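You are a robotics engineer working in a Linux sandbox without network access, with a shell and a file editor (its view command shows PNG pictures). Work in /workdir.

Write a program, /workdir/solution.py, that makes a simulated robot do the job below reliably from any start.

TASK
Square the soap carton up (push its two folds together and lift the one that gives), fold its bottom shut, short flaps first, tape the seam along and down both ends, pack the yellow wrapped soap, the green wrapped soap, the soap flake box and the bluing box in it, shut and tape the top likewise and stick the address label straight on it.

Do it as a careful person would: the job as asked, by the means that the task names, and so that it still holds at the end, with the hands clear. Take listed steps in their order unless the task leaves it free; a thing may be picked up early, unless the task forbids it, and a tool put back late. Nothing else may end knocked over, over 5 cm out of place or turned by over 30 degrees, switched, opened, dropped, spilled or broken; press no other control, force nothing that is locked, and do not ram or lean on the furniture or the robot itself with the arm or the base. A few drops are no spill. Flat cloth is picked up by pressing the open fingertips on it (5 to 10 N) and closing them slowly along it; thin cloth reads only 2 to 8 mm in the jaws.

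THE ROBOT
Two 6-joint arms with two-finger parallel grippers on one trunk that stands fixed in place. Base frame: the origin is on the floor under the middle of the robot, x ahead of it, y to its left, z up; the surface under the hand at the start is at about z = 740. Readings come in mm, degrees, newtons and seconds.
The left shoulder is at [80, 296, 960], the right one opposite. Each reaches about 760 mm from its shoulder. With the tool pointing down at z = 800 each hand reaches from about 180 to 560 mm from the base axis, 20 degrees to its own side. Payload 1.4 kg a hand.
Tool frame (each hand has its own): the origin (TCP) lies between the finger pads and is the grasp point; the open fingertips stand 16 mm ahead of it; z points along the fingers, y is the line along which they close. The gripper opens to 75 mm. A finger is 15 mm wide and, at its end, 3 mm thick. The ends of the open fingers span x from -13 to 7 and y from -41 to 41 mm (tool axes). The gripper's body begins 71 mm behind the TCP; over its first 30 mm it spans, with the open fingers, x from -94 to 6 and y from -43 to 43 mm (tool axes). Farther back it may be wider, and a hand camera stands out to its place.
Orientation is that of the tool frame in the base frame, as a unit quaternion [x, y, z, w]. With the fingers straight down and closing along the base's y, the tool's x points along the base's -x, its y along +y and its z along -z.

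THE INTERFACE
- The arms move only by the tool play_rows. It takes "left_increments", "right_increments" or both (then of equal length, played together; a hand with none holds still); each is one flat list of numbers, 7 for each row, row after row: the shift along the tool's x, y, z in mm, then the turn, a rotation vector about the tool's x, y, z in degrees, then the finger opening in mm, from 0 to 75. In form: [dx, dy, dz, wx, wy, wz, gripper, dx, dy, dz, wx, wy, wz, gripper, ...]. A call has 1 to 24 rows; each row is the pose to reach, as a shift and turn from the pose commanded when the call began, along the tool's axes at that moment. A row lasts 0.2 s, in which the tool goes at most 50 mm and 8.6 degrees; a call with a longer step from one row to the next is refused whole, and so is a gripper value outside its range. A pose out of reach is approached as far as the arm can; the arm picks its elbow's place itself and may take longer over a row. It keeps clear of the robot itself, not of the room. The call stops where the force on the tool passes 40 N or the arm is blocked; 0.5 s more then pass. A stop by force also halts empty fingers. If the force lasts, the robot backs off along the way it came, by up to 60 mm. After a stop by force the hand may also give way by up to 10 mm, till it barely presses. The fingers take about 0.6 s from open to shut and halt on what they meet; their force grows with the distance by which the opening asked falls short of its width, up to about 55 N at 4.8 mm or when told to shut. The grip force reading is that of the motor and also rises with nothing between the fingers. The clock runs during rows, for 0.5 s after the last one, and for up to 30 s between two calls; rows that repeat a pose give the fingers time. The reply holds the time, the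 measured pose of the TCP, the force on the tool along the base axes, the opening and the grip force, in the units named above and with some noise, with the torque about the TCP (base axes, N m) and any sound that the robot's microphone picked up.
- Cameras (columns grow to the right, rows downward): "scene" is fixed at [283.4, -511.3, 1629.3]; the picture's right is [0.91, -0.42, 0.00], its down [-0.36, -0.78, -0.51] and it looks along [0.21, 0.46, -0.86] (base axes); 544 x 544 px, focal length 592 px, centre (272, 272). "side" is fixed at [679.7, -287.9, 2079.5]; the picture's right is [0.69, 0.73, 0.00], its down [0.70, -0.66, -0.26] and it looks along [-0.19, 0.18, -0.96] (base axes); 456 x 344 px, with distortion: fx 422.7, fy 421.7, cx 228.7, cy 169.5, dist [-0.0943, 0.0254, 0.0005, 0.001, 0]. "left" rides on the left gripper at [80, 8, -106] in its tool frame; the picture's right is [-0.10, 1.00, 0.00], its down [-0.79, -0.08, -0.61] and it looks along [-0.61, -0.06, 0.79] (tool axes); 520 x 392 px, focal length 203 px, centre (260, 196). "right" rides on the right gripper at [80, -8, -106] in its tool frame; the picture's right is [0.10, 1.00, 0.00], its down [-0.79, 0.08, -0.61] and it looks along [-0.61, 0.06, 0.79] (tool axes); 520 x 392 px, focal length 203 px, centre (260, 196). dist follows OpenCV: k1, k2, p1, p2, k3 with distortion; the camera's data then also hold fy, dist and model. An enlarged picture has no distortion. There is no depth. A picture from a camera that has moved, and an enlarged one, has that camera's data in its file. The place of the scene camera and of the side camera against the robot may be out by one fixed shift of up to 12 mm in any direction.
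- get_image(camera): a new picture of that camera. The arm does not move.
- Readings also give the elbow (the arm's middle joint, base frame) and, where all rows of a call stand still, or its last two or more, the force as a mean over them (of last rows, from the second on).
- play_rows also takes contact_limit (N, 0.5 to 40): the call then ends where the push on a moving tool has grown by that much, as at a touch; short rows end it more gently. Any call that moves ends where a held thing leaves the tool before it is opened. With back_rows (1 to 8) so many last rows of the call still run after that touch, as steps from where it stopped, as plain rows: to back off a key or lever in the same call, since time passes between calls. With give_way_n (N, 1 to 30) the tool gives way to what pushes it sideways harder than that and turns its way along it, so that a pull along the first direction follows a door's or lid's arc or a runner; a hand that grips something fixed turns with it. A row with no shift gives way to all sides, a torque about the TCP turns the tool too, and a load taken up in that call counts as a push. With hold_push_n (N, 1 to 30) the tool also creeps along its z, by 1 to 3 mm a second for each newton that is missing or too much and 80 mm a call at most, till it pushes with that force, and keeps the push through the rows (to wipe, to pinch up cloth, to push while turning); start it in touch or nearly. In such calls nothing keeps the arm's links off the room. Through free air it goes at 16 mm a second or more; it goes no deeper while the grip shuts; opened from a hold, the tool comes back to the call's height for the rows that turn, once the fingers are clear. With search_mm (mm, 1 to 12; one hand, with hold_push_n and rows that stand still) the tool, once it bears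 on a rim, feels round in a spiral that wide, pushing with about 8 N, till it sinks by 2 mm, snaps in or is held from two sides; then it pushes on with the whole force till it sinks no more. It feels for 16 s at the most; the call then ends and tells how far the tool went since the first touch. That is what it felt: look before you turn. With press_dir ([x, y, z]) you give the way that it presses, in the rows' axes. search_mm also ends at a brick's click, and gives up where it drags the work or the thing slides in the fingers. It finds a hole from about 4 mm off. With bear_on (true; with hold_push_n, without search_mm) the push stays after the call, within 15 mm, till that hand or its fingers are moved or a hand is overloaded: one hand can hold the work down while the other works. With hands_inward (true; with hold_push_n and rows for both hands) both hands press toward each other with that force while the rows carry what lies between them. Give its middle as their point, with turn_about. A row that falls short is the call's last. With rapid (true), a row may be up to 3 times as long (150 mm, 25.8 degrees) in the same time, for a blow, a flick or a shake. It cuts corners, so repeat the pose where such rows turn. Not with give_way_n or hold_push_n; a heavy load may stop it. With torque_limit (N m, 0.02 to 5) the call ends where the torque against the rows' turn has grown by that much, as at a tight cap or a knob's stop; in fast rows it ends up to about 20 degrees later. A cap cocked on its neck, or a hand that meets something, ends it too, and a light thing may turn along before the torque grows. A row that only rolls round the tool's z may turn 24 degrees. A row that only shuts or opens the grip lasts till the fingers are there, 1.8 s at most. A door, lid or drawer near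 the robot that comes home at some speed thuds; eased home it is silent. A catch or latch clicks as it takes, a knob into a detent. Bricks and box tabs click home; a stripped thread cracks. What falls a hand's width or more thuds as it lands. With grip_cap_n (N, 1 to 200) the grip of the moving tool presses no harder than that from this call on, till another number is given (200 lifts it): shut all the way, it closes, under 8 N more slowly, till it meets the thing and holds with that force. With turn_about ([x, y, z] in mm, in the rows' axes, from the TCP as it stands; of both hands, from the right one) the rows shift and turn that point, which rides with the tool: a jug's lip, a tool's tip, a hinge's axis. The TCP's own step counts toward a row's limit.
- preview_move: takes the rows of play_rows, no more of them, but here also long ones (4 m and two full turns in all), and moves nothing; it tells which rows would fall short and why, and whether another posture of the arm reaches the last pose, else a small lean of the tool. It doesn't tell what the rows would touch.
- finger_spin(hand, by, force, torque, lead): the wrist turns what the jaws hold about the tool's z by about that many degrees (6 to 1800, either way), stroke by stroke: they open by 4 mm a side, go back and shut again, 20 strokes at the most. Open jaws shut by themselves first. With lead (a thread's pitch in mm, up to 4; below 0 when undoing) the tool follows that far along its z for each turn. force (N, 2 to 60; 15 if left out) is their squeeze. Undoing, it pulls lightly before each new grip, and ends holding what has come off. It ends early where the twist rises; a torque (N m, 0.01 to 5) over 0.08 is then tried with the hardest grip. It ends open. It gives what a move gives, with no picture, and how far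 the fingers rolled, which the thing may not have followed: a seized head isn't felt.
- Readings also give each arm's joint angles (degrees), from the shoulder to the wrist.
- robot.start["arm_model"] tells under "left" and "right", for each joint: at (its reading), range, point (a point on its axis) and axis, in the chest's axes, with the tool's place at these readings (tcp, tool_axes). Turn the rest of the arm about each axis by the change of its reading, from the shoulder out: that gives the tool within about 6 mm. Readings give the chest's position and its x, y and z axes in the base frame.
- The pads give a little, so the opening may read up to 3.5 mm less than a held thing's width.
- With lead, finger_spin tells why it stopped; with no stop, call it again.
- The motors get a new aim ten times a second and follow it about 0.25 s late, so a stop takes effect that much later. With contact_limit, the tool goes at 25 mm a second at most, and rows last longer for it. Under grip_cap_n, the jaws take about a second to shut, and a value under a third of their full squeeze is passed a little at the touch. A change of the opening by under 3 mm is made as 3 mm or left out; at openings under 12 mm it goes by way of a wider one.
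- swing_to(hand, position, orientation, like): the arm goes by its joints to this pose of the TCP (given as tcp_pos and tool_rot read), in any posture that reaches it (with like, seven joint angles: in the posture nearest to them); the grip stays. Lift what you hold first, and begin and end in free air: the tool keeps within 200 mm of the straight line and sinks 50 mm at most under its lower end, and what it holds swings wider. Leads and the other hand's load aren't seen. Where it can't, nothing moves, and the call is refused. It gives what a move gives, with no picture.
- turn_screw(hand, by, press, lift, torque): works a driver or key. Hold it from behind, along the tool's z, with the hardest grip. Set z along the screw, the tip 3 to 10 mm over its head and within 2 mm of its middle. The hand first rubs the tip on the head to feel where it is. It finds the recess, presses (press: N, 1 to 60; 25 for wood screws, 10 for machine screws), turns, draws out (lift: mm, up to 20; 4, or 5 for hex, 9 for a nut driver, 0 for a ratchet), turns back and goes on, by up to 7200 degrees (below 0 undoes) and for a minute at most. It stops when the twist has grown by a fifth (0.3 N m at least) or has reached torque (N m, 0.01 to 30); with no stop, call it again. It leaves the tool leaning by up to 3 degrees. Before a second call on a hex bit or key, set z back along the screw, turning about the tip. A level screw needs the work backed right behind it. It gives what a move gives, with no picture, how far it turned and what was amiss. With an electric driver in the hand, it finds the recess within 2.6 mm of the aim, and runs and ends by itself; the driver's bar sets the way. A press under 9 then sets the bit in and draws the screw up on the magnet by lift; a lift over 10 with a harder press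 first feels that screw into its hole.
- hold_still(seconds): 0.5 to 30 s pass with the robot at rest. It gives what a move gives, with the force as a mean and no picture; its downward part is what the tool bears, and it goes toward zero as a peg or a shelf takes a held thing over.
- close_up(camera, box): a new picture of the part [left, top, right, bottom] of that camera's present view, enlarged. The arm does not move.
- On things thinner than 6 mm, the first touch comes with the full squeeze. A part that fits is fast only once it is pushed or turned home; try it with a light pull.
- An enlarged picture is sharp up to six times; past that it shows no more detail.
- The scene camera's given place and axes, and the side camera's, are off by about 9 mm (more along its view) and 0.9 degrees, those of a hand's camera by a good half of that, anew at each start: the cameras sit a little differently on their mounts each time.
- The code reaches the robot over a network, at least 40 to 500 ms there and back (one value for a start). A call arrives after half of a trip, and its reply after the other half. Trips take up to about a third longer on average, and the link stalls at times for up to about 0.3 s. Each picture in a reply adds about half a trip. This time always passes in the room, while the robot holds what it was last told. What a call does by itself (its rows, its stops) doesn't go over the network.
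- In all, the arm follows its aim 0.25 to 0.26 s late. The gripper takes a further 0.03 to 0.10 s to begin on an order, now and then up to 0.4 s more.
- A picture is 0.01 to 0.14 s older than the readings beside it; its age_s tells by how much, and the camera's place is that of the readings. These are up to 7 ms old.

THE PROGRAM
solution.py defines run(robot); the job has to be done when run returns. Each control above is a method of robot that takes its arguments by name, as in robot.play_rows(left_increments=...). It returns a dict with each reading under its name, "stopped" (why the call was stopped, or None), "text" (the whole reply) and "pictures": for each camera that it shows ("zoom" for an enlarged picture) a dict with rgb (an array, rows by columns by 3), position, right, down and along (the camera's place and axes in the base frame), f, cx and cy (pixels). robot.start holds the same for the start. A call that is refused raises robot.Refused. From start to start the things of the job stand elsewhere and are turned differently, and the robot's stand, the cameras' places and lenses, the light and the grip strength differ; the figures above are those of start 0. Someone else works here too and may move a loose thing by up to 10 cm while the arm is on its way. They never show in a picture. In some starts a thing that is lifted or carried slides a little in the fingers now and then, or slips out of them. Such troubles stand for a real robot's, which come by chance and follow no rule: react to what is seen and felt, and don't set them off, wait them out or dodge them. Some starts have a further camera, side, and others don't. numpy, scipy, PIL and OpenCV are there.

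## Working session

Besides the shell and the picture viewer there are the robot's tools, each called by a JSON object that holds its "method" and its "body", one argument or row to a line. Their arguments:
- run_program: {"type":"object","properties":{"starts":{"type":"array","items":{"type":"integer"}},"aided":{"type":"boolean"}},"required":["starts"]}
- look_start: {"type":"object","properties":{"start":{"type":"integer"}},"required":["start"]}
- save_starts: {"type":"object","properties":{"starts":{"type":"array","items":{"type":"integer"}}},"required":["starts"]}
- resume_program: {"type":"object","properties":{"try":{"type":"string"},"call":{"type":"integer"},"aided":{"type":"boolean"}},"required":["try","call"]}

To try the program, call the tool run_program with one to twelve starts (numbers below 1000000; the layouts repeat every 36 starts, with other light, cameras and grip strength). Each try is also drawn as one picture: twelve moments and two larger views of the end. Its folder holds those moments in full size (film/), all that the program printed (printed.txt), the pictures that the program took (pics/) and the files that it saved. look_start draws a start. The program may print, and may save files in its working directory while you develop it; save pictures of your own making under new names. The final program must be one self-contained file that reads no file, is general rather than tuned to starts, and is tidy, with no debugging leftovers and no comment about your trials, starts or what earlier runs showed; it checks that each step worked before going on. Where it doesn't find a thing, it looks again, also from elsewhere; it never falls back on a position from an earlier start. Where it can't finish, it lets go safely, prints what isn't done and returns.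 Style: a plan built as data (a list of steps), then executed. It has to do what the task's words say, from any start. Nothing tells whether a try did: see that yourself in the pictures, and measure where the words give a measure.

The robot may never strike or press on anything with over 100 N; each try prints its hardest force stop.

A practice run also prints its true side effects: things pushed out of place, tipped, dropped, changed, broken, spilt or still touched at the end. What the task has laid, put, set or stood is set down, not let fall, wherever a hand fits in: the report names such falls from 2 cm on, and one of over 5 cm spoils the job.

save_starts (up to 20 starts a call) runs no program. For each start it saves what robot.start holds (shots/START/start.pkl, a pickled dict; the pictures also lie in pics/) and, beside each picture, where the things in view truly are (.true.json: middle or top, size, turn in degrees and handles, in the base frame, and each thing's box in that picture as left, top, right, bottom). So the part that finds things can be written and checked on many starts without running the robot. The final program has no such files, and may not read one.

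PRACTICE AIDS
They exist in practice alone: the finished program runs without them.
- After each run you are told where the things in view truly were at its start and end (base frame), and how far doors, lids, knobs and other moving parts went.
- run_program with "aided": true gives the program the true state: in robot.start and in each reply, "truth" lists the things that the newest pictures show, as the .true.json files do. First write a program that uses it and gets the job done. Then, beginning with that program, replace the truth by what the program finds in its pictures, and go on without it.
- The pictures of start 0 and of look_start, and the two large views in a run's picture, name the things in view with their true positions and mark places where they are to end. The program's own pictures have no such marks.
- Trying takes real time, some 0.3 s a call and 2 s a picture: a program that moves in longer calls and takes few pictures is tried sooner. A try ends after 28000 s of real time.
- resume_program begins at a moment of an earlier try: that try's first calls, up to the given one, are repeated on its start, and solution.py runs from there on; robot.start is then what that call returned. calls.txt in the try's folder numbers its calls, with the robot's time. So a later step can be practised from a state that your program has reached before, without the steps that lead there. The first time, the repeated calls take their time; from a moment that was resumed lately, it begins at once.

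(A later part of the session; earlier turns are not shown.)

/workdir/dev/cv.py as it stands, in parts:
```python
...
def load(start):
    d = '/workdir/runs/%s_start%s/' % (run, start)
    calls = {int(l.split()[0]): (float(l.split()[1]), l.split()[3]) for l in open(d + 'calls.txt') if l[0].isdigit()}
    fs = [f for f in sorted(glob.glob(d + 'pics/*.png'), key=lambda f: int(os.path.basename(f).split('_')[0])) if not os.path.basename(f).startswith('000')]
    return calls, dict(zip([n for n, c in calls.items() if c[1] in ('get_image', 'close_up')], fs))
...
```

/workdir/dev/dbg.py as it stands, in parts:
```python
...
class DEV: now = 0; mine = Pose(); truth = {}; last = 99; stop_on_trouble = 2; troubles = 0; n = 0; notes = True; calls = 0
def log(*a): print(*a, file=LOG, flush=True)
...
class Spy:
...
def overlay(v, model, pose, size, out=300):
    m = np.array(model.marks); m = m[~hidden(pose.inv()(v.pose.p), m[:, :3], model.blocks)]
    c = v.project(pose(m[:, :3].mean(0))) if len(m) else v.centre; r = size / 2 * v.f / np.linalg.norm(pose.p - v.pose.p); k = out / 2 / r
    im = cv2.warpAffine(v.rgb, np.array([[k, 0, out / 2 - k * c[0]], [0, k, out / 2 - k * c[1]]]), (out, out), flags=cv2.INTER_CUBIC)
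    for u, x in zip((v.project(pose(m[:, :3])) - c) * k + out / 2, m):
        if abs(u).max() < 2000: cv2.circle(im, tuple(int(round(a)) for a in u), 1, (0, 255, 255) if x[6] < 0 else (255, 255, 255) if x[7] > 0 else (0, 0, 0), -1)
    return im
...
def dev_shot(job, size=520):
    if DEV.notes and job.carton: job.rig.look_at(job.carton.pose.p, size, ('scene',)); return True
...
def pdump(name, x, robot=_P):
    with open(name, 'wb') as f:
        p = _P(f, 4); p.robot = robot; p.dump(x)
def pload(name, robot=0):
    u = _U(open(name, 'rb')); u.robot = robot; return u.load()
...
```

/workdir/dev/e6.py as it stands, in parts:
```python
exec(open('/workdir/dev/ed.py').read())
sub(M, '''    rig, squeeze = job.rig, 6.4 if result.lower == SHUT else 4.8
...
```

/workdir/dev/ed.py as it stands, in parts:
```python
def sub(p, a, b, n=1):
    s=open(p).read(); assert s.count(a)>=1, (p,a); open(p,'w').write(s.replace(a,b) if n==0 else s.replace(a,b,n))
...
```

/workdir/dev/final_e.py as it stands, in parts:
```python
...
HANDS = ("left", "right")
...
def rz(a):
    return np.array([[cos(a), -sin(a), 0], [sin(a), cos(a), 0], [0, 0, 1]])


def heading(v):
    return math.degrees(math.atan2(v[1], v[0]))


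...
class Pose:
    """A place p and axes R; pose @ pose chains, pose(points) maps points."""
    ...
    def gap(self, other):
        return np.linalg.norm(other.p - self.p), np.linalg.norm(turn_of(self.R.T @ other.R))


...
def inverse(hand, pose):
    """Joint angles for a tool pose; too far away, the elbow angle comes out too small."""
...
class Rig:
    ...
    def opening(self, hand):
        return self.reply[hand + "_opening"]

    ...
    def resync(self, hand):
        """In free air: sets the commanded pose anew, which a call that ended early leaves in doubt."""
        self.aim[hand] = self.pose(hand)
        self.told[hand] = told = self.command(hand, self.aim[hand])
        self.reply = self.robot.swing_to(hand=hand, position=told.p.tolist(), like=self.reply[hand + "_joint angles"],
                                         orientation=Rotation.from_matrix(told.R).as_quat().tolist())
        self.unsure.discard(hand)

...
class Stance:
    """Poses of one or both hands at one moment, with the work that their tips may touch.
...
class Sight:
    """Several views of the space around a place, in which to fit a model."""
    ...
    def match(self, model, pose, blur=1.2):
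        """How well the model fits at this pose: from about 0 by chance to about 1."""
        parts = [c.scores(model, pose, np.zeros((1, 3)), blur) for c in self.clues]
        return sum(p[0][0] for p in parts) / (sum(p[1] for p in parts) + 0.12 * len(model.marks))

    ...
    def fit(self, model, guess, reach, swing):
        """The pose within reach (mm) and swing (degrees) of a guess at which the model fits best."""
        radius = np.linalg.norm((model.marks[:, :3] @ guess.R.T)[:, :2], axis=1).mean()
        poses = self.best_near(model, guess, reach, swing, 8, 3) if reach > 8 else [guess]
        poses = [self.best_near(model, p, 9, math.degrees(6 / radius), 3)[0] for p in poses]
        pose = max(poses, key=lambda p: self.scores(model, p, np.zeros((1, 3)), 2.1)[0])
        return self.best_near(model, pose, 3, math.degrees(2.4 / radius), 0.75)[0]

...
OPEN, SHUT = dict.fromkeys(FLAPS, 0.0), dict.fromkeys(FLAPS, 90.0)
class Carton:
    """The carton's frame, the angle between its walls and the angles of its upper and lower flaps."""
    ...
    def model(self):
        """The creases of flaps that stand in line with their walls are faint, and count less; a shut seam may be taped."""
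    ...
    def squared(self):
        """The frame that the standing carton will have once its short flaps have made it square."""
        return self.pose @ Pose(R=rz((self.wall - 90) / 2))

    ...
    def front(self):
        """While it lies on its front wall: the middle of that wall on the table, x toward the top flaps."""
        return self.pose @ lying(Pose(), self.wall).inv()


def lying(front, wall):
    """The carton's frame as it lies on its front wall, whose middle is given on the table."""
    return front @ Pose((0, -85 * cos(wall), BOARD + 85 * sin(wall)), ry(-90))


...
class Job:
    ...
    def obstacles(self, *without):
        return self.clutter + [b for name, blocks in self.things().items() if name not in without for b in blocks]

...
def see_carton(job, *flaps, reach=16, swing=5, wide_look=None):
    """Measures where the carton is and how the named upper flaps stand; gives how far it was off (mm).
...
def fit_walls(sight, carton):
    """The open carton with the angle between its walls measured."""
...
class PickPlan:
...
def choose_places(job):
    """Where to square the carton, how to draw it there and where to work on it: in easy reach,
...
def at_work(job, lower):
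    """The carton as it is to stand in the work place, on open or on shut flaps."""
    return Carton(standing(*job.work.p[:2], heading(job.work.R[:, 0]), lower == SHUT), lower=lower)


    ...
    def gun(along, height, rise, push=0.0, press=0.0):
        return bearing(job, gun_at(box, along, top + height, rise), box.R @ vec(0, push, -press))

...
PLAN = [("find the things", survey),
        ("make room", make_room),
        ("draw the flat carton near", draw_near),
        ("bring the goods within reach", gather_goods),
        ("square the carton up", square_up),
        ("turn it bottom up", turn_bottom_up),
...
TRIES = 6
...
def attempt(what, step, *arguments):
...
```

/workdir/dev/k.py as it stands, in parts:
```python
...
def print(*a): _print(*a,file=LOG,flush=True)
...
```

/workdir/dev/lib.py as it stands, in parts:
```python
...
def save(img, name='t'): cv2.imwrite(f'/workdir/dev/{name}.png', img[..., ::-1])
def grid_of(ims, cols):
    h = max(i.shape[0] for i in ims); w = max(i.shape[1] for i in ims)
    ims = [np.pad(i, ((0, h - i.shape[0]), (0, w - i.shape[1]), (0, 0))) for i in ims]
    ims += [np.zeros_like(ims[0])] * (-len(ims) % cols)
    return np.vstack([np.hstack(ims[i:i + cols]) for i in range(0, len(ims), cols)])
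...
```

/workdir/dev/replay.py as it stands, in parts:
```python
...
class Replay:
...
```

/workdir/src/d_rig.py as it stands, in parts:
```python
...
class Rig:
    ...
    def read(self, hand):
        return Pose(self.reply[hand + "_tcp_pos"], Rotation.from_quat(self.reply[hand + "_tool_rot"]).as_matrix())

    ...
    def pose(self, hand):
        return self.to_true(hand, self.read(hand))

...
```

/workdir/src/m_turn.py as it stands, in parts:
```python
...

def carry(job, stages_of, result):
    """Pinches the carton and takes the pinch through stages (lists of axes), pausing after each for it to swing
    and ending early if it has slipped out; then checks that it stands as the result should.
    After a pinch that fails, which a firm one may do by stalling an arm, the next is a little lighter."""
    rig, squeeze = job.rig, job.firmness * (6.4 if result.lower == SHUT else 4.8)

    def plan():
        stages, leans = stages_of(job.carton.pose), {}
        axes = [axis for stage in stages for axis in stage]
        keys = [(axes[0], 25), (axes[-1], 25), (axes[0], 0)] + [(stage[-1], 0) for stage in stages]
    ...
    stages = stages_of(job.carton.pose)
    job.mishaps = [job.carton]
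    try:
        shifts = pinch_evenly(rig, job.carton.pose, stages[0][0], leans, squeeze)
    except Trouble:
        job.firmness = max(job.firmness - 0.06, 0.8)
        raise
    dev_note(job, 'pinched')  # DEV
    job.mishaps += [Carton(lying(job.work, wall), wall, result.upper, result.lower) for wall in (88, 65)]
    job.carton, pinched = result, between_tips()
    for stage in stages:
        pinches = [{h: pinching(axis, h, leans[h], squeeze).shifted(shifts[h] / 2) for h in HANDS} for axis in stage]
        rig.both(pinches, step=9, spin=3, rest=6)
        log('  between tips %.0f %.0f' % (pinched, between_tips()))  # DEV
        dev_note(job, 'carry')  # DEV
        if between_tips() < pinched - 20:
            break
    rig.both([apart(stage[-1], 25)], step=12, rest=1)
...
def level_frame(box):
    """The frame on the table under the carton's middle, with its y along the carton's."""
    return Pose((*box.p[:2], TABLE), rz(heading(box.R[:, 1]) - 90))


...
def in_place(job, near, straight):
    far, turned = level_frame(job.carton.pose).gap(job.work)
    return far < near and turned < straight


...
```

```bash
cd /workdir; export OMP_NUM_THREADS=1 OPENBLAS_NUM_THREADS=1; python3 - <<'E'
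import json
d=json.load(open('/workdir/shots/1070/pics/000_scene.true.json'))
print(type(d)); 
for t in (d if isinstance(d,list) else d.get('things', d)): print(str(t)[:260])
E
cat > dev/r16.py <<'E'
exec(open('/workdir/dev/replay.py').read())
R = Replay('089_start1070'); job = R.job
print({k: (g.pose.p.round(1), round(heading(g.pose.R[:,0]),1)) for k, g in job.goods.items()}, 'label', job.feeder.p, 'gun', job.gun((-141.5, 50.5, 0)), 'carton', job.carton.front().p, heading(job.carton.front().R[:,0]), job.table.near, job.table.left)
E
python3 dev/r16.py; grep -n "def sag" -B3 -A16 src/*.py; sed -n 1,140p src/d_rig.py; grep -h "frame \[" runs/0[5-8]*/log.txt | head -60
```

```text
<class 'dict'>
{'name': 'soap carton', 'centre': [495.0, -249.0, 742.0], 'size': [240.0, 101.0, 4.0], 'yaw': -81.0, 'tilt': 0, 'foot_top_z': [740.0, 743.0]}
{'name': 'wrapped soap', 'centre': [470.0, 101.0, 759.0], 'size': [95.0, 44.0, 38.0], 'yaw': 2.0, 'tilt': 0, 'foot_top_z': [740.0, 778.0], 'box': [210, 162, 243, 176]}
{'name': 'soap carton inside', 'top': [451.0, -256.0, 828.0], 'size': [228.0, 158.0], 'yaw': -81.0}
{'name': 'wrapped soap', 'centre': [370.0, 197.0, 759.0], 'size': [95.0, 44.0, 38.0], 'yaw': -160.0, 'tilt': 0, 'foot_top_z': [740.0, 778.0], 'box': [133, 128, 174, 168]}
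{'name': 'soap flake box', 'centre': [506.0, -19.0, 759.0], 'size': [100.0, 52.0, 38.0], 'yaw': 155.0, 'tilt': 0, 'foot_top_z': [740.0, 778.0], 'box': [222, 185, 279, 219]}
{'name': 'bluing box', 'centre': [337.0, 44.0, 756.0], 'size': [70.0, 46.0, 32.0], 'yaw': 61.0, 'tilt': 0, 'foot_top_z': [740.0, 772.0], 'box': [137, 180, 173, 218]}
{'name': 'address label', 'centre': [576.0, 106.0, 815.0], 'size': [76.0, 114.0, 0.0], 'yaw': -80.0, 'tilt': 0, 'foot_top_z': [814.0, 816.0], 'box': [245, 115, 301, 151]}
{'name': 'soap carton left bottom flap', 'centre': [401.0, -228.0, 749.0], 'handles': [[371.0, -261.0, 750.0]], 'moves': 'turns', 'axis': [0.16, -0.99, 0.03], 'pivot': [443.0, -221.0, 749.0], 'now': 0.0, 'shut_open': [90.0, 0.0], 'box': [182, 259, 270, 346]}
{'name': 'soap carton front bottom flap', 'centre': [402.0, -263.0, 742.0], 'handles': [[362.0, -230.0, 742.0]], 'moves': 'turns', 'axis': [-0.16, 0.99, 0.0], 'pivot': [445.0, -257.0, 742.0], 'now': 0.0, 'shut_open': [90.0, 0.0], 'box': [180, 277, 267, 387]}
{'name': 'soap carton left wall', 'centre': [489.0, -214.0, 749.0], 'moves': 'turns', 'axis': [-0.99, -0.16, 0.0], 'pivot': [503.0, -298.0, 750.0], 'now': 2.0, 'shut_open': [90.0, 0.0], 'box': [227, 241, 323, 326]}
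{'name': 'soap carton left top flap', 'centre': [578.0, -200.0, 749.0], 'handles': [[613.0, -194.0, 749.0]], 'moves': 'turns', 'axis': [-0.16, 0.99, -0.03], 'pivot': [536.0, -207.0, 749.0], 'now': 0.0, 'shut_open': [90.0, 0.0], 'box': [277, 227, 367, 304]}
{'name': 'soap carton back bottom flap', 'centre': [429.0, -431.0, 752.0], 'handles': [[401.0, -475.0, 752.0]], 'moves': 'turns', 'axis': [0.16, -0.99, 0.0], 'pivot': [472.0, -424.0, 752.0], 'now': 0.0, 'shut_open': [90.0, 0.0], 'box': [219, 329, 347, 487]}
{'name': 'soap carton front top flap', 'centre': [588.0, -234.0, 742.0], 'handles': [[622.0, -228.0, 742.0]], 'moves': 'turns', 'axis': [0.16, -0.99, 0.0], 'pivot': [545.0, -241.0, 742.0], 'now': 0.0, 'shut_open': [90.0, 0.0], 'box': [319, 228, 368, 306]}
{'name': 'label feeder', 'centre': [601.0, 111.0, 777.0], 'size': [120.0, 118.0, 75.0], 'yaw': -80.0, 'tilt': 0, 'foot_top_z': [740.0, 815.0], 'box': [243, 108, 318, 182]}
{'name': 'soap carton back wall', 'centre': [522.0, -416.0, 752.0], 'moves': 'turns', 'axis': [-0.99, -0.16, 0.0], 'pivot': [540.0, -535.0, 750.0], 'now': 178.0, 'shut_open': [90.0, 0.0], 'box': [268, 304, 413, 461]}
{'name': 'soap carton right bottom flap', 'centre': [438.0, -465.0, 745.0], 'handles': [[400.0, -444.0, 744.0]], 'moves': 'turns', 'axis': [-0.16, 0.99, -0.03], 'pivot': [481.0, -458.0, 745.0], 'now': -0.0, 'shut_open': [90.0, 0.0], 'box': [292, 459, 347, 487]
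{'bluing box': (array([325.5,  33. , 756. ]), 57.3), 'green wrapped soap': (array([367.5, 185. , 759. ]), 16.5), 'soap flake box': (array([491.8, -38.5, 759. ]), -27.7), 'yellow wrapped soap': (array([462.5,  84. , 759. ]), -1.1)} label [568.  84. 815.] gun [ 439.8 -623.9  769. ] carton [ 469.4 -269.   740. ] 6.000000000000001 227.5 292.5
src/a_base.py-157-    return vec(s * yaw, shoulder, elbow, pitch - shoulder - elbow, 90 + s * lean, s * roll)
src/a_base.py-158-
src/a_base.py-159-
src/a_base.py:160:def sag(q):
src/a_base.py-161-    """How far the joints give under the arm's own weight, beyond their readings."""
src/a_base.py-162-    pitch = q[1] + q[2] + q[3]
src/a_base.py-163-    hang = 0.9 * sin(pitch) * cos(q[4] - 90) + 0.5 * sin(pitch) - 0.22 * cos(pitch)
src/a_base.py-164-    lean = 0.5 * cos(pitch) * -sin(q[4] - 90)
src/a_base.py-165-    fore = 3.2 * sin(q[1] + q[2] - 14) + hang
src/a_base.py-166-    upper = 8.0 * sin(q[1]) + fore
src/a_base.py-167-    return vec(0, 0.04 * upper, 0.04 * fore, 0.45 * hang + 0.14 * np.tanh(hang / 0.05),
src/a_base.py-168-               0.45 * lean + 0.14 * np.tanh(lean / 0.05), 0)
src/a_base.py-169-
src/a_base.py-170-
src/a_base.py-171-FRICTION = vec(0.22, 0.52, 0.55, 0.38, 0.45, 0.42)
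src/a_base.py-172-STIFFNESS = vec(80, 80, 80, 10, 10, 10)
src/a_base.py-173-TIP = vec(0, 0, 15)
src/a_base.py-174-
src/a_base.py-175-
src/a_base.py-176-def pushing(hand, pose, force, point=TIP):

# ---------------------------------------------------------------- moving

class Trouble(Exception):
    """A step did not work out."""


def in_steps(start, goals, step, spin):
    """Rows of poses, by hand, through the goals, no more than step mm and spin degrees apart."""
    rows = []
    for goal in goals:
        far, turned = np.max([start[h].gap(goal[h]) for h in goal], axis=0)
        count = max(1, int(np.ceil(max(far / step, turned / spin) - 1e-6)))
        rows += [{h: start[h].towards(goal[h], (i + 1) / count) for h in goal} for i in range(count)]
        start = goal
    return rows


class Rig:
    """The robot in true coordinates: corrects readings and commands by the calibration."""

    def __init__(self, robot):
        self.robot, self.reply = robot, robot.start
        self.offsets = {h: np.zeros(6) for h in HANDS}
        self.told = {h: self.read(h) for h in HANDS}
        self.aim = {h: self.pose(h) for h in HANDS}
        self.lead = {h: np.zeros(6) for h in HANDS}
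        self.led = {h: inverse(h, self.aim[h]) for h in HANDS}
        self.grip = {h: float(np.clip(round(self.opening(h)), 0, 75)) for h in HANDS}
        self.nominal_mounts = {h: Pose((80, -8 * SIDE[h], -106), tool_axes(
            (-0.6097, 0.0597 * SIDE[h], 0.7902), (0.0974 * SIDE[h], 0.9953, 0))) for h in HANDS}
        self.mounts = dict(self.nominal_mounts)
        self.scene = View(robot.start["pictures"]["scene"], "scene")
        self.casts = dict.fromkeys(CAMERAS, np.zeros(3))
        self.held, self.unsure, self.heard = dict.fromkeys(HANDS, NOTHING), set(), []

    def read(self, hand):
        return Pose(self.reply[hand + "_tcp_pos"], Rotation.from_quat(self.reply[hand + "_tool_rot"]).as_matrix())

    def opening(self, hand):
        return self.reply[hand + "_opening"]

    def to_true(self, hand, pose):
        q = inverse(hand, pose)
        return forward(hand, q + sag(q) + self.offsets[hand])

    def pose(self, hand):
        return self.to_true(hand, self.read(hand))

    def room(self, hand, pose):
        """Degrees that the joints have left to their ends at this pose."""
        q = inverse(hand, pose) - self.offsets[hand]
        return min((q - SAFE_RANGE[:, 0]).min(), (SAFE_RANGE[:, 1] - q).min())

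    def adopt(self, calibration):
        self.offsets, self.mounts = calibration["offsets"], calibration["mounts"]
        self.scene.pose = nudged(self.scene.told, calibration["scene"])
        self.aim = {h: forward(h, self.led[h] + self.offsets[h]) for h in HANDS}

    def balls(self, hand):
        """Balls that cover the whole arm as it stands, with what it holds."""
        pose = self.pose(hand)
        q = inverse(hand, pose)
        return np.vstack([hand_balls(hand, pose, round(self.opening(hand)), q),
                          placed(arm_frames(hand, q)[0], UPPER_BALLS), placed(pose, self.held[hand])])

    def look(self, camera, box=None):
        if box is None:
            picture = self.robot.get_image(camera=camera)["pictures"][camera]
        else:
            picture = self.robot.close_up(camera=camera, box=[int(v) for v in box])["pictures"]["zoom"]
        view = View(picture, camera, self.scene.pose)
        if camera in HANDS:
            tool = view.told @ self.nominal_mounts[camera].inv()
            view.joints = inverse(camera, tool)
            view.pose = self.to_true(camera, tool) @ self.mounts[camera]
        view.cast = self.casts[camera]
        view.mask_out(np.vstack([self.balls(h) for h in HANDS]))
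        return view

    def look_at(self, place, size, cameras=CAMERAS):
        """Views of the space this wide around a place, from those of the cameras that have it before them."""
        views = []
        for camera in cameras:
            if camera in HANDS:
                pose, f, frame = self.pose(camera) @ self.mounts[camera], 203, vec(520, 392)
            else:
                pose, f, frame = self.scene.pose, self.scene.f, 2 * self.scene.centre
            local = pose.inv()(place)
            depth = max(local[2], 1)
            middle, half = frame / 2 + f * local[:2] / depth, frame / frame[1] * f * size / 2 / depth
            if local[2] > 40 and (np.abs(middle - frame / 2) < frame / 2 + 0.4 * half).all():
                low = np.clip(middle - half, 0, frame - 2 * half)
                views.append(self.look(camera, (*low, *low + 2 * half) if half[1] < 0.4 * frame[1] else None))
        return views

    def command(self, hand, pose):
        """The pose to ask for, with the joints led on by as much as their friction holds them back."""
        q = inverse(hand, pose) - self.offsets[hand]
        self.lead[hand] = np.clip(self.lead[hand] + 2.5 * (q - self.led[hand]), -FRICTION, FRICTION)
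        self.led[hand] = q
        return forward(hand, np.clip(q - sag(q) + self.lead[hand], SAFE_RANGE[:, 0], SAFE_RANGE[:, 1]))

    def follow(self, paths, grips=None, step=35.0, spin=7.0, rest=0, may_stop=False, **options):
        """Leads one or both hands through lists of poses in step; tells whether they went the whole way."""
        grips = {h: float((grips or {}).get(h, self.grip[h])) for h in paths}
        goals = [{h: path[min(k, len(path) - 1)] for h, path in paths.items()}
                 for k in range(max(len(path) for path in paths.values()))]
        goals = in_steps(self.aim, goals, step, spin)
        rows = in_steps(self.told, [{h: self.command(h, goal[h]) for h in paths} for goal in goals], 49.5, 8.5)
        rows += [rows[-1]] * rest
        self.grip.update(grips)
        for first in range(0, len(rows), 24):
            chunk, increments = rows[first:first + 24], {}
            for h in paths:
                shifts = [self.told[h].inv() @ row[h] for row in chunk]
                increments[h + "_increments"] = [float(v) for s in shifts for v in (*s.p, *turn_of(s.R), grips[h])]
            self.reply = self.robot.play_rows(**increments, **options)
            self.heard += re.findall(r"\w+", " ".join(re.findall(r"heard: (.*)", self.reply["text"])))
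            short = re.search(r"(\w+) hand out of reach.*?row (\d+)", self.reply["text"])
            stopped = self.reply["stopped"] or short and short[0]
            if stopped: log('STOP', [l for l in self.reply["text"].split(chr(10)) if not l.startswith(('left_', 'right_', 'chest', 'time')) and 'allow a turn' not in l])  # DEV
            for h in paths:
                self.told[h], self.aim[h] = chunk[int(short[2]) - 1 if short else -1][h], goals[-1][h]
                dev_lag(self, h)  # DEV
                if stopped:
                    self.aim[h] = self.to_true(h, self.told[h])
            for h in HANDS:
                if self.reply["stopped"] or short and short[1] == h:
                    self.told[h], self.aim[h] = self.read(h), self.pose(h)
                    self.unsure.add(h)
            if stopped and may_stop:
                return False
            if stopped:
                raise Trouble(f"stopped: {stopped}")
        return True

    def both(self, pairs, **options):
        """Leads both hands through a list of poses by hand."""
        self.follow({h: [pair[h] for pair in pairs] for h in HANDS}, **options)
  frame [ 9.7 -2.3  0. ] 0.57 resid [0.7 0.8 0.5 0.4 0.3 0.4 1.9]
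  frame [-6.7 -0.5  0. ] -0.80 resid [0.5 0.9 0.6 0.6 1.  0.3 1.3]
  frame [-17.6  -0.2   0. ] -1.10 resid [1.1 1.7 0.9 0.5 1.7]
  frame [ 9.6 -2.9  0. ] 0.57 resid [0.7 1.1 0.6 0.4 0.4 0.4 1.9]
  frame [-7.9  1.   0. ] -0.96 resid [0.4 0.2 1.  0.7 1.5 1.7 0.7]
  frame [-18.3   1.1   0. ] -1.35 resid [0.9 1.5 0.9 0.3 1.5]
  frame [ 9.9 -2.8  0. ] 0.60 resid [1.  1.6 0.5 0.7 0.4 1.2 2.3]
  frame [-7.   1.1  0. ] -0.99 resid [0.5 0.4 0.7 0.4 1.  0.4 1.2]
  frame [-13.8   4.6   0. ] -0.41 resid [0.2 0.2 0.1 0.7 0.5 1.1 1.7]
  frame [-18.9   0.7   0. ] -1.31 resid [0.5 1.3 0.8 0.4 1.3]
  frame [10.6 -2.5  0. ] 0.52 resid [1.2 1.4 0.2 0.7 0.5 0.8 2. ]
  frame [-7.   1.8  0. ] -1.00 resid [0.5 0.5 0.7 0.5 1.  0.5 1.4]
  frame [-14.1   4.7   0. ] -0.34 resid [0.7 0.6 0.5 0.4 0.6 0.6 1.6]
  frame [-18.6   1.2   0. ] -1.33 resid [0.6 0.9 1.  0.5 1.3]
  frame [-6.4 -0.1  0. ] -0.91 resid [1.  0.9 0.4 0.4 0.8 0.6 1.7]
  frame [-12.3   3.3   0. ] -0.29 resid [1.  0.7 0.7 0.9 0.9 0.6 2.2]
  frame [-18.6   1.3   0. ] -1.27 resid [0.4 1.  0.9 0.8 1.3]
  frame [-10.  -1.   0.] 0.79 resid [0.3 0.3 0.7 0.3 0.8 1.1]
  frame [-5.1 -1.3  0. ] -0.03 resid [0.8 0.9 0.3 0.2 1.3 0.3 2.2]
  frame [ 3.7 -2.5  0. ] 0.66 resid [0.3 1.6 0.2 0.8 0.7 0.8 2. ]
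  frame [-6.2 -0.1  0. ] 0.08 resid [1.2 0.9 0.7 0.6 0.3 0.7 1.7]
  frame [-18.6  -1.6   0. ] 0.09 resid [1.5 1.1 1.2 0.5 1.7 4.1 0.6]
  frame [ 6.6 -1.4  0. ] -0.10 resid [1.2 1.  0.3 1.2 0.1 1.  2. ]
  frame [8.1 0.3 0. ] -0.92 resid [1.6 1.1 0.4 0.5 0.5 0.5 2.2]
  frame [-3.5 -2.   0. ] 0.21 resid [0.6 1.1 0.5 0.5 0.5 1.3 1. ]
  frame [-4.3 -1.2  0. ] 1.64 resid [0.8 0.7 0.4 0.8 1.2 2.8 0.7]
  frame [ 2.  -1.4  0. ] 0.24 resid [0.4 0.9 0.3 1.2 1.1 1.3 2.4]
  frame [-12.6  -3.3   0. ] -0.99 resid [0.6 0.5 2.1 1.7 1.2 1.8 0.5]
  frame [3.8 1.5 0. ] -0.43 resid [0.9 0.6 0.3 0.4 0.2 1.2 1.8]
  frame [-2.7  0.3  0. ] -1.35 resid [1.9 1.7 0.5 1.  0.  1.7 2. ]
  frame [-1.  -2.4  0. ] -1.31 resid [0.7 0.4 0.6 0.6 0.2 1.4 1.6]
  frame [-3.8  1.8  0. ] -0.71 resid [0.8 1.3 0.7 0.5 1.  1.9 1.8]
  frame [-17.1   2.2   0. ] -0.70 resid [1.7 0.2 0.5 1.7 2.3 2.4 3.1]
  frame [1.3 0.2 0. ] 1.31 resid [0.7 0.7 0.7 1.3 0.4 0.8 1.8]
  frame [-2.7 -0.6  0. ] -2.21 resid [0.9 0.7 0.3 1.4]
  frame [-3.4  0.6  0. ] 1.51 resid [0.6 0.9 0.4 0.6 0.7 0.6 2.1]
  frame [-12.    5.8   0. ] -2.88 resid [0.5 0.4 0.4 0.5 0.6]
  frame [-1.2 -2.2  0. ] -0.94 resid [1.4 1.  0.3 1.6 1.2 2.9 2.5]
  frame [11.9 -0.9  0. ] -1.14 resid [1.6 0.5 0.5 0.4 0.9 0.9 2. ]
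  frame [-2.5 -0.2  0. ] -0.09 resid [0.5 0.5 0.6 0.3 1.1 0.4 1.4]
  frame [-7.  -2.7  0. ] -1.08 resid [1.3 0.8 0.9 0.6 0.9 0.4 1.9]
  frame [-13.3  -0.6   0. ] 0.17 resid [0.2 0.6 0.4 0.8 0.6 0.6 2.3]
  frame [-9.4 -2.3  0. ] 1.06 resid [0.2 0.3 0.6 0.4 0.7 1.5 1.2]
  frame [-5.8 -3.4  0. ] 0.01 resid [0.4 1.1 0.4 0.6 1.2 0.5 2.1]
  frame [ 3.8 -0.5  0. ] 0.48 resid [0.6 1.  0.3 0.7 0.7 0.1 1.5]
  frame [-6.5  0.1  0. ] -0.01 resid [0.5 0.6 0.7 0.1 0.3 1.  1.8]
  frame [ 5.4 -0.6  0. ] -0.02 resid [1.1 1.3 1.6 0.3 0.8 0.2 2.1]
  frame [-13.    2.3   0. ] 0.16 resid [0.4 0.8 1.2 1.  0.3 0.9 2.4]
  frame [-9.4 -2.6  0. ] 0.93 resid [0.3 0.3 0.8 0.5 1.  2.3]
  frame [-8.3 -1.4  0. ] -1.25 resid [0.3 0.6 0.6 1.1 1.3 2.7]
  frame [-6.3  2.1  0. ] -1.06 resid [0.7 0.6 0.8 0.1 0.9 1.5 1.2]
  frame [-18.9  -1.6   0. ] -0.03 resid [0.9 1.5 0.8 1.2 2.1 3.9 0.6]
  frame [ 7.2 -0.   0. ] -0.19 resid [1.2 1.1 0.3 1.1 0.7 0.9 2.6]
  frame [ 9.2 -0.2  0. ] -0.96 resid [0.4 0.4 0.3 0.5 0.6 0.3 1.4]
  frame [-3.8 -2.   0. ] 0.02 resid [0.5 0.1 0.3 0.1 0.7 0.9 1. ]
  frame [-1.9 -1.7  0. ] 1.42 resid [1.2 1.3 0.1 0.5 0.5 0.9 1.7]
  frame [ 1.3 -1.3  0. ] 0.13 resid [1.2 1.1 0.4 0.5 0.9 1.  2.6]
  frame [-11.8  -1.4   0. ] -1.21 resid [0.7 0.2 1.3 0.8 1.  1.1]
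  frame [-5.7 -0.5  0. ] 0.58 resid [0.9 0.2 0.4 0.7 0.7 0.4 1.8]
  frame [4.8 1.  0. ] -0.38 resid [0.9 0.5 0.9 0.9 0.6 1.2 1.6]
```

```bash
cd /workdir; export OMP_NUM_THREADS=1 OPENBLAS_NUM_THREADS=1; cat > dev/r17.py <<'E'
exec(open('/workdir/dev/replay.py').read())
import time
R = Replay('089_start1070'); job = R.job; choose_places(job); job.goods = {}
pdump('/workdir/dev/rp1070_placed.pkl', job, R)
ims = []
for ns in ((91,92,93), (186+1,188,189)):
  views = R.views(*ns); best = None
  for wall in (55, 70, 110, 125):
    t = time.time()
    c = at_work(job, OPEN); c = Carton(c.pose @ Pose(R=rz((90 - wall) / 2)), wall)
    sight = Sight(views, c.pose.p, 250 + 72, job.obstacles('carton')[len(job.clutter):])
    seen = Carton(sight.fit(c.model(), c.pose, 72, 20), wall); m0 = sight.match(seen.model(), seen.pose); t1 = time.time()
    seen = fit_walls(sight, seen); seen.pose = sight.fit(seen.model(), seen.pose, 6, 1); m = sight.match(seen.model(), seen.pose)
    print(ns, wall, '%.3f -> %.3f' % (m0, m), seen.wall, seen.pose.p.round(1), round(heading(seen.pose.R[:,0]),1), round(heading(seen.squared().R[:,0]),1), '%.1f %.1f s' % (t1 - t, time.time() - t1), flush=True)
    if not best or m > best[0]: best = m, seen
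  ims.extend(overlay(v, best[1].model(), best[1].pose, 520) for v in views)
save(grid_of(ims, 3))
E
time python3 dev/r17.py; cat src/y_run.py; cat dev/opt_res.py dev/r10.py dev/opt.py; cat mk
```

```text
places [ 384. -198.  740.] 0.0 route 2 work [ 418. -175.  740.] cost 4.5 1.8
(91, 92, 93) 55 0.173 -> 0.177 56.5 [ 420.2 -188.   876.5] 54.4 37.6 2.9 5.4 s
(91, 92, 93) 70 0.267 -> 0.287 68.5 [ 430.2 -172.8  876.5] 45.3 34.6 2.8 5.3 s
(91, 92, 93) 110 0.146 -> 0.146 116.0 [ 383.8 -126.   876.5] 44.1 57.1 2.9 5.6 s
(91, 92, 93) 125 0.121 -> 0.121 125.0 [ 397.5 -117.5  876.5] 35.0 52.5 3.4 6.3 s
(187, 188, 189) 55 0.102 -> 0.231 65.5 [ 362.2 -187.2  876.5] 78.7 66.5 3.0 6.8 s
(187, 188, 189) 70 0.142 -> 0.150 70.0 [ 364.  -174.2  876.5] 70.8 60.8 3.1 5.2 s
(187, 188, 189) 110 0.127 -> 0.127 110.0 [ 412.  -114.   876.5] 33.3 43.3 2.9 5.5 s
(187, 188, 189) 125 0.133 -> 0.136 122.0 [436.  -98.5 876.5] 21.8 37.8 3.0 6.2 s

# ---------------------------------------------------------------- the plan

def closing(end):
    return [(f"fold the {end}'s far long flap", fold_long_flap, "far"),
            (f"fold the {end}'s near long flap", fold_long_flap, "near"),
            (f"tape the {end}", tape)]


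PLAN = [("find the things", survey),
        ("make room", make_room),
        ("draw the flat carton near", draw_near),
        ("bring the goods within reach", gather_goods),
        ("square the carton up", square_up),
        ("turn it bottom up", turn_bottom_up),
        ("fold the bottom's short flaps", fold_short_flaps),
        ("set the carton in its place", bring_to_work),
        *closing("bottom"),
        ("turn it upright", turn_upright),
        *[(f"pack the {name}", pack, name) for name in GOODS],
        ("set the packed carton in its place", bring_to_work, 40, 8),
        ("fold the top's short flaps", fold_short_flaps),
        *closing("top"),
        ("put the tape gun back", return_gun),
        ("stick the label on", stick_label),
        ("check the label", check_label)]
TRIES = 6


def set_down(job, hand):
    """Puts away the gun or the good that a hand still holds; if that has slipped out, finds it again."""
    rig, name = job.rig, job.holding[hand][0]
    if name != "label" and rig.opening(hand) < 12:
        job.let_be(hand, job.gun if name == "gun" else job.goods.get(name))
        job.lost[name] = hand
    elif name == "gun":
        lay_gun(job, job.gun)
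    elif name in GOODS:
        put(job, hand, job.goods[name], LIFT, 22)


def let_go(job):
    """After trouble: both hands let go of the carton, put away what they hold and draw back."""
    rig, way_out, job.keeping = job.rig, job.keeping, None
    end_pressing(job)
    for hand in HANDS:
        rig.go(hand, rig.pose(hand), may_stop=True)
        if hand not in job.holding and rig.opening(hand) > rig.grip[hand] + 1:
            rig.set_grip(hand, min(rig.opening(hand) + 22, 75), grip_cap_n=200)
    for hand in HANDS:
        near = job.carton and clearances(rig.balls(hand), job.obstacles()).min() < 15
        if hand == "right" and way_out:
            rig.go(hand, *way_out, step=15, may_stop=True)
        elif near and hand not in job.holding:
            rig.go(hand, rig.pose(hand).backed(60), step=20, may_stop=True)
    for hand in list(job.holding):
        set_down(job, hand)


def look_again(job):
    """After trouble: finds the carton as it now stands, and whatever has slipped from the fingers."""
    stand_back(job)
    try:
        see_carton(job, reach=32, swing=8, wide_look=look_from_here)
    except Trouble:
        see_carton(job, reach=32, swing=8, wide_look=look_from_elsewhere)
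    while job.lost:
        name, hand = job.lost.popitem()
        if name in GOODS:
            job.goods[name] = hand == "right" and search_carton(job, name) or search_good(job, name)
        elif name == "gun":
            job.gun = search(job, find_gun, "tape gun")


def attempt(what, step, *arguments):
    try:
        step(*arguments)
    except (Trouble, ValueError, arguments[0].rig.robot.Refused) as trouble:
        print(f"{what}: {trouble}")
        dev_trouble(arguments[0], what, trouble)  # DEV
        return False
    return True


def run(robot):
    job = Job(robot)
    job, first = dev_start(job)  # DEV
    for number, (what, step, *arguments) in enumerate(PLAN):
        if not dev_step(job, number, first, what): continue  # DEV
        for _ in range(TRIES):
            if not job.mishaps and attempt(what, step, job, *arguments):
                break
            if attempt("let go", let_go, job) and job.carton:
                attempt("look again", look_again, job)
        else:
            print("Not done:", "; ".join(later[0] for later in PLAN[number:]))
            return
        dev_done(job, number, what)  # DEV
    print("The carton is packed, taped and labelled.")
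def resumed(robot, name):
    robot = Spy(robot); job = pload(name, robot); rig = job.rig; rig.reply = robot.start; Stance.offsets = rig.offsets; DEV.now = robot.start['time_s']
    rig.__dict__.pop('look_at', None)
    for h in HANDS:
        rig.grip[h] = float(np.clip(round(rig.opening(h)), 0, 75)); rig.told[h] = rig.read(h); rig.aim[h] = rig.pose(h); rig.led[h] = inverse(h, rig.aim[h]); rig.resync(h)
    return job
def go_on(job, first, last):
    names = [p[0] for p in PLAN]
    for what, step, *arguments in PLAN[names.index(first):names.index(last) + 1]:
        log('---', what)
        for _ in range(TRIES):
            if not job.mishaps and attempt(what, step, job, *arguments): break
            if attempt("let go", let_go, job) and job.carton: attempt("look again", look_again, job)
        else: return
        dev_shot(job, 900)
DEV.stop_on_trouble = 6
def _run(robot):
    if robot.start['time_s'] < 400:
        job = resumed(robot, '/workdir/dev/rp_x.pkl'); go_on(job, "turn it bottom up", "fold the bottom's short flaps")
    else:
        job = resumed(robot, '/workdir/dev/rp_y.pkl'); job.lost['bluing box'] = 'right'; look_again(job)
        go_on(job, "pack the bluing box", "pack the bluing box")
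exec(open('/workdir/dev/replay.py').read())
R = Replay('083_start1038'); job = R.job; choose_places(job); job.goods = {}
print(R.see((85, 86, 87), Carton(lying(job.square_at, 88), 88), reach=32, swing=8), job.carton.pose.p, job.carton.wall, heading(job.carton.pose.R[:, 1]) - 90)
del job.rig.look_at; pdump('/workdir/dev/rp_x.pkl', job, R)
R = Replay('083_start1041'); job = R.job; choose_places(job); job.zone = needed_room(job); Stance.offsets = job.rig.offsets
print(R.see((458, 459, 460), at_work(job, SHUT), reach=32, swing=8, opening=(75, 75)), job.carton.pose.p)
for n in list(GOODS)[:3]: job.goods[n] = slot_of(job, n); job.packed[n] = job.goods.pop(n)
job.goods['bluing box'] = Block(Pose((320, 80, 756)), GOODS['bluing box'][1])
del job.rig.look_at; pdump('/workdir/dev/rp_y.pkl', job, R)
DEV.stop_on_trouble = 8
#!/bin/sh
cd /workdir; cat src/[a-y]_*.py dev/dbg.py "$@" > solution.py; python3 -m py_compile solution.py; date +%T
real	1m13.953s
user	1m1.386s
sys	0m1.825s
```

View /workdir/dev/t.png

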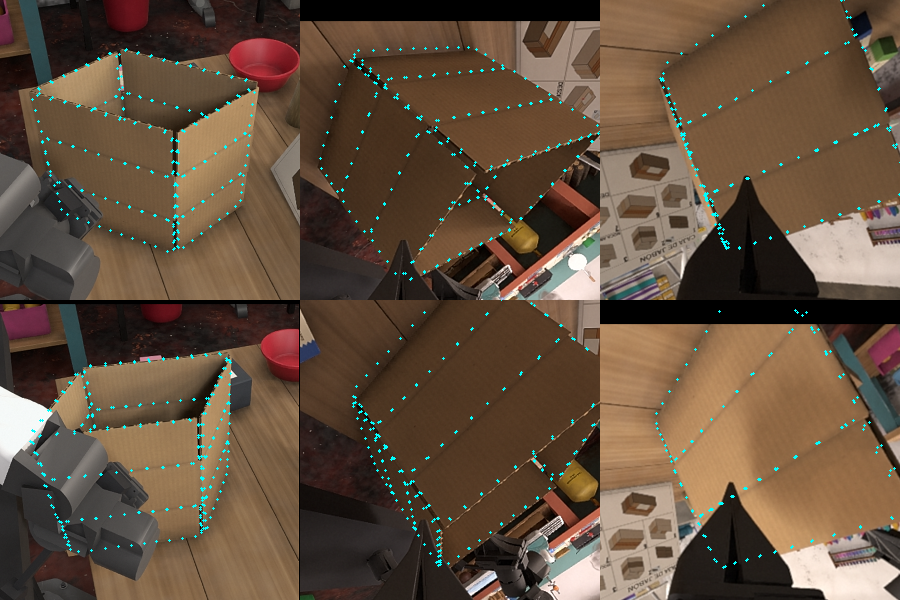

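```bash
cd /workdir; export OMP_NUM_THREADS=1 OPENBLAS_NUM_THREADS=1; mkdir -p dev/src_e; cp src/*.py dev/src_e/; python3 - <<'E'
exec(open('/workdir/dev/ed.py').read())
m='/workdir/src/m_turn.py'
sub(m, '''    job.mishaps += [Carton(lying(job.work, wall), wall, result.upper, result.lower) for wall in (88, 65)]
''', '''    job.mishaps += upsets(job, result)
''')
sub(m, '''def carry(job, stages_of, result):
''', '''def upsets(job, result):
    """How else the carried carton may come down: lying, or sheared if no shut end braces it."""
    walls = (58, 72, 108) if result.upper == result.lower == OPEN else ()
    return ([Carton(lying(job.work, wall), wall, result.upper, result.lower) for wall in (88, 65)] +
            [Carton(result.pose @ Pose(R=rz((90 - wall) / 2)), wall) for wall in walls])


def carry(job, stages_of, result):
''')
sub(m, "far, turned = level_frame(job.carton.pose).gap(job.work)", "far, turned = level_frame(job.carton.squared()).gap(job.work)")
E
grep -n "in_place" src/*.py
cat > dev/opt_res.py <<'E'
def resumed(robot, name):
    robot = Spy(robot); job = pload(name, robot); rig = job.rig; rig.reply = robot.start; Stance.offsets = rig.offsets; DEV.now = robot.start['time_s']
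    rig.__dict__.pop('look_at', None)
    for h in HANDS:
        rig.grip[h] = float(np.clip(round(rig.opening(h)), 0, 75)); rig.told[h] = rig.read(h); rig.aim[h] = rig.pose(h); rig.led[h] = inverse(h, rig.aim[h]); rig.resync(h)
    return job
def go_on(job, first, last):
    names = [p[0] for p in PLAN]
    for what, step, *arguments in PLAN[names.index(first):names.index(last) + 1]:
        log('---', what)
        for _ in range(TRIES):
            if not job.mishaps and attempt(what, step, job, *arguments): break
            if attempt("let go", let_go, job) and job.carton: attempt("look again", look_again, job)
        else: return
        dev_shot(job, 900)
DEV.stop_on_trouble = 3
def _run(robot):
    job = resumed(robot, '/workdir/dev/rp1070_placed.pkl')
    job.carton = at_work(job, OPEN); job.mishaps = upsets(job, job.carton)
    see_carton(job, reach=48, swing=14)
    go_on(job, "turn it bottom up", "fold the bottom's far long flap")
E
tail -25 dev/dbg.py; ./mk dev/opt_res.py
```

```text
src/k_goods.py:296:    in_place = math.dist(good.p, slot.p) < 16 and abs(good.R[:, 0] @ slot.R[:, 0]) > cos(12)
src/k_goods.py:297:    return in_carton(job, name) and (in_place or PickPlan(job, name, "right", True).strain > FEASIBLE + 5)
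src/m_turn.py:153:def in_place(job, near, straight):
src/m_turn.py:166:        if in_place(job, near + 8 * attempt, straight + attempt):
src/n_flaps.py:183:    if not in_place(job, 55, 13):
    job.__dict__.update(old.__dict__); job.rig.reply = r; Stance.offsets = job.rig.offsets
    return job, [p[0] for p in PLAN].index(what) + 1
def dev_step(job, number, first, what):
    if first <= number <= DEV.last: log('---', number, what); return True
class Enough(BaseException): pass
def dev_trouble(job, what, trouble):
    log('TROUBLE', what, trouble, [(f.name, f.lineno) for f in traceback.extract_tb(trouble.__traceback__)][1:]); st(job.rig)
    try: dev_shot(job, 800)
    except Exception: pass
    DEV.troubles += 1
    if DEV.troubles >= DEV.stop_on_trouble: raise Enough()
_Rig_init = Rig.__init__
def _init(self, robot):
    if 'scene' not in robot.start.get('pictures', {}): robot = type('R', (), dict(start=dict(robot.start, pictures={'scene': dict(rgb=np.zeros((8, 8, 3), np.uint8), f=1, cx=1, cy=1, position=(0, 0, 0), right=(1, 0, 0), down=(0, 1, 0), along=(0, 0, 1))}), real=robot))
    _Rig_init(self, robot); self.robot = getattr(robot, 'real', robot) if isinstance(robot, type) else robot
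Rig.__init__ = _init
_run = run
def run(robot):
    try: _run(robot)
    except Enough: print('dev: stopped')
    except Exception: log(traceback.format_exc()); raise
DEV.strain = 0.0
_tune0 = tune
def tune(*a, **k):
    x, DEV.strain = _tune0(*a, **k); return x, DEV.strain
10:21:57
```

{"method": "resume_program", "body": {
  "try": "089_start1070",
  "call": 90,
  "aided": true
}}

```text
start 1070: the program ran to its end; ended at 591 s after 118 calls; force stops 0; side effects: none; picture: runs/091_start1070/film.png
truly, at the start (base frame, mm): soap carton middle [495.0, -249.0, 742.0], turned -81.0 degrees; wrapped soap middle [470.0, 101.0, 759.0], turned 2.0 degrees; soap carton inside top [451.0, -256.0, 828.0], turned -81.0 degrees; wrapped soap middle [370.0, 197.0, 759.0], turned -160.0 degrees; soap flake box middle [506.0, -19.0, 759.0], turned 155.0 degrees; bluing box middle [337.0, 44.0, 756.0], turned 61.0 degrees; address label middle [576.0, 106.0, 815.0], turned -80.0 degrees; soap carton left bottom flap middle [401.0, -228.0, 749.0], turned to 0.0 degrees (shut 90.0, open 0.0); soap carton front bottom flap middle [402.0, -263.0, 742.0], turned to 0.0 degrees (shut 90.0, open 0.0); soap carton left wall middle [489.0, -214.0, 749.0], turned to 2.0 degrees (shut 90.0, open 0.0); soap carton left top flap middle [578.0, -200.0, 749.0], turned to 0.0 degrees (shut 90.0, open 0.0); soap carton back bottom flap middle [429.0, -431.0, 752.0], turned to 0.0 degrees (shut 90.0, open 0.0); soap carton front top flap middle [588.0, -234.0, 742.0], turned to 0.0 degrees (shut 90.0, open 0.0); label feeder middle [601.0, 111.0, 777.0], turned -80.0 degrees; soap carton back wall middle [522.0, -416.0, 752.0], turned to 178.0 degrees (shut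 90.0, open 0.0); soap carton right bottom flap middle [438.0, -465.0, 745.0], turned to -0.0 degrees (shut 90.0, open 0.0)
truly, at the end (base frame, mm): soap carton middle [365.0, -216.0, 876.0], turned -50.0 degrees; wrapped soap middle [470.0, 101.0, 759.0], turned 2.0 degrees; soap carton inside top [431.0, -160.0, 921.0], turned -50.0 degrees; wrapped soap middle [370.0, 197.0, 759.0], turned -160.0 degrees; soap flake box middle [478.0, 220.0, 759.0], turned 83.0 degrees; bluing box middle [337.0, 44.0, 756.0], turned 61.0 degrees; address label middle [576.0, 106.0, 815.0], turned -80.0 degrees; soap carton left bottom flap middle [379.0, -102.0, 912.0], turned to 105.3 degrees (shut 90.0, open 0.0); soap carton left wall middle [354.0, -69.0, 876.0], turned to 88.0 degrees (shut 90.0, open 0.0); soap carton front bottom flap middle [358.0, -222.0, 969.0], turned to -12.3 degrees (shut 90.0, open 0.0); soap carton back bottom flap middle [478.0, -127.0, 959.0], turned to 42.5 degrees (shut 90.0, open 0.0); soap carton back wall middle [500.0, -108.0, 876.0], turned to 92.0 degrees (shut 90.0, open 0.0); soap carton left top flap middle [354.0, -69.0, 787.0], turned to -0.0 degrees (shut 90.0, open 0.0); soap carton front top flap middle [365.0, -216.0, 783.0], turned to 0.3 degrees (shut 90.0, open 0.0); soap carton right bottom flap middle [485.0, -222.0, 914.0], turned to 102.9 degrees (shut 90.0, open 0.0); soap carton right wall middle [512.0, -255.0, 876.0], turned to 88.0 degrees (shut 90.0, open 0.0)
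truly, parts that move: soap carton left bottom flap turns from 90 (shut) to 0 (open) degrees: 0 at the start, 0 to 172 on the way, 105.3 at the end; soap carton front bottom flap turns from 90 (shut) to 0 (open) degrees: 0 at the start, -30.6 to 0.2 on the way, -12.3 at the end; soap carton left wall turns from 90 (shut) to 0 (open) degrees: 2 at the start, 2 to 134.7 on the way, 88 at the end; soap carton left top flap turns from 90 (shut) to 0 (open) degrees: 0 at the start, 0 to 0 on the way, -0 at the end; soap carton back bottom flap turns from 90 (shut) to 0 (open) degrees: 0 at the start, -11.2 to 75.9 on the way, 42.5 at the end; soap carton front top flap turns from 90 (shut) to 0 (open) degrees: 0 at the start, -1 to 1.5 on the way, 0.3 at the end; soap carton back wall turns from 90 (shut) to 0 (open) degrees: 178 at the start, 45.3 to 178 on the way, 92 at the end; soap carton right bottom flap turns from 90 (shut) to 0 (open) degrees: -0 at the start, -0 to 172 on the way, 102.9 at the end
fold the bottom's short flaps: a short flap has sprung back
```

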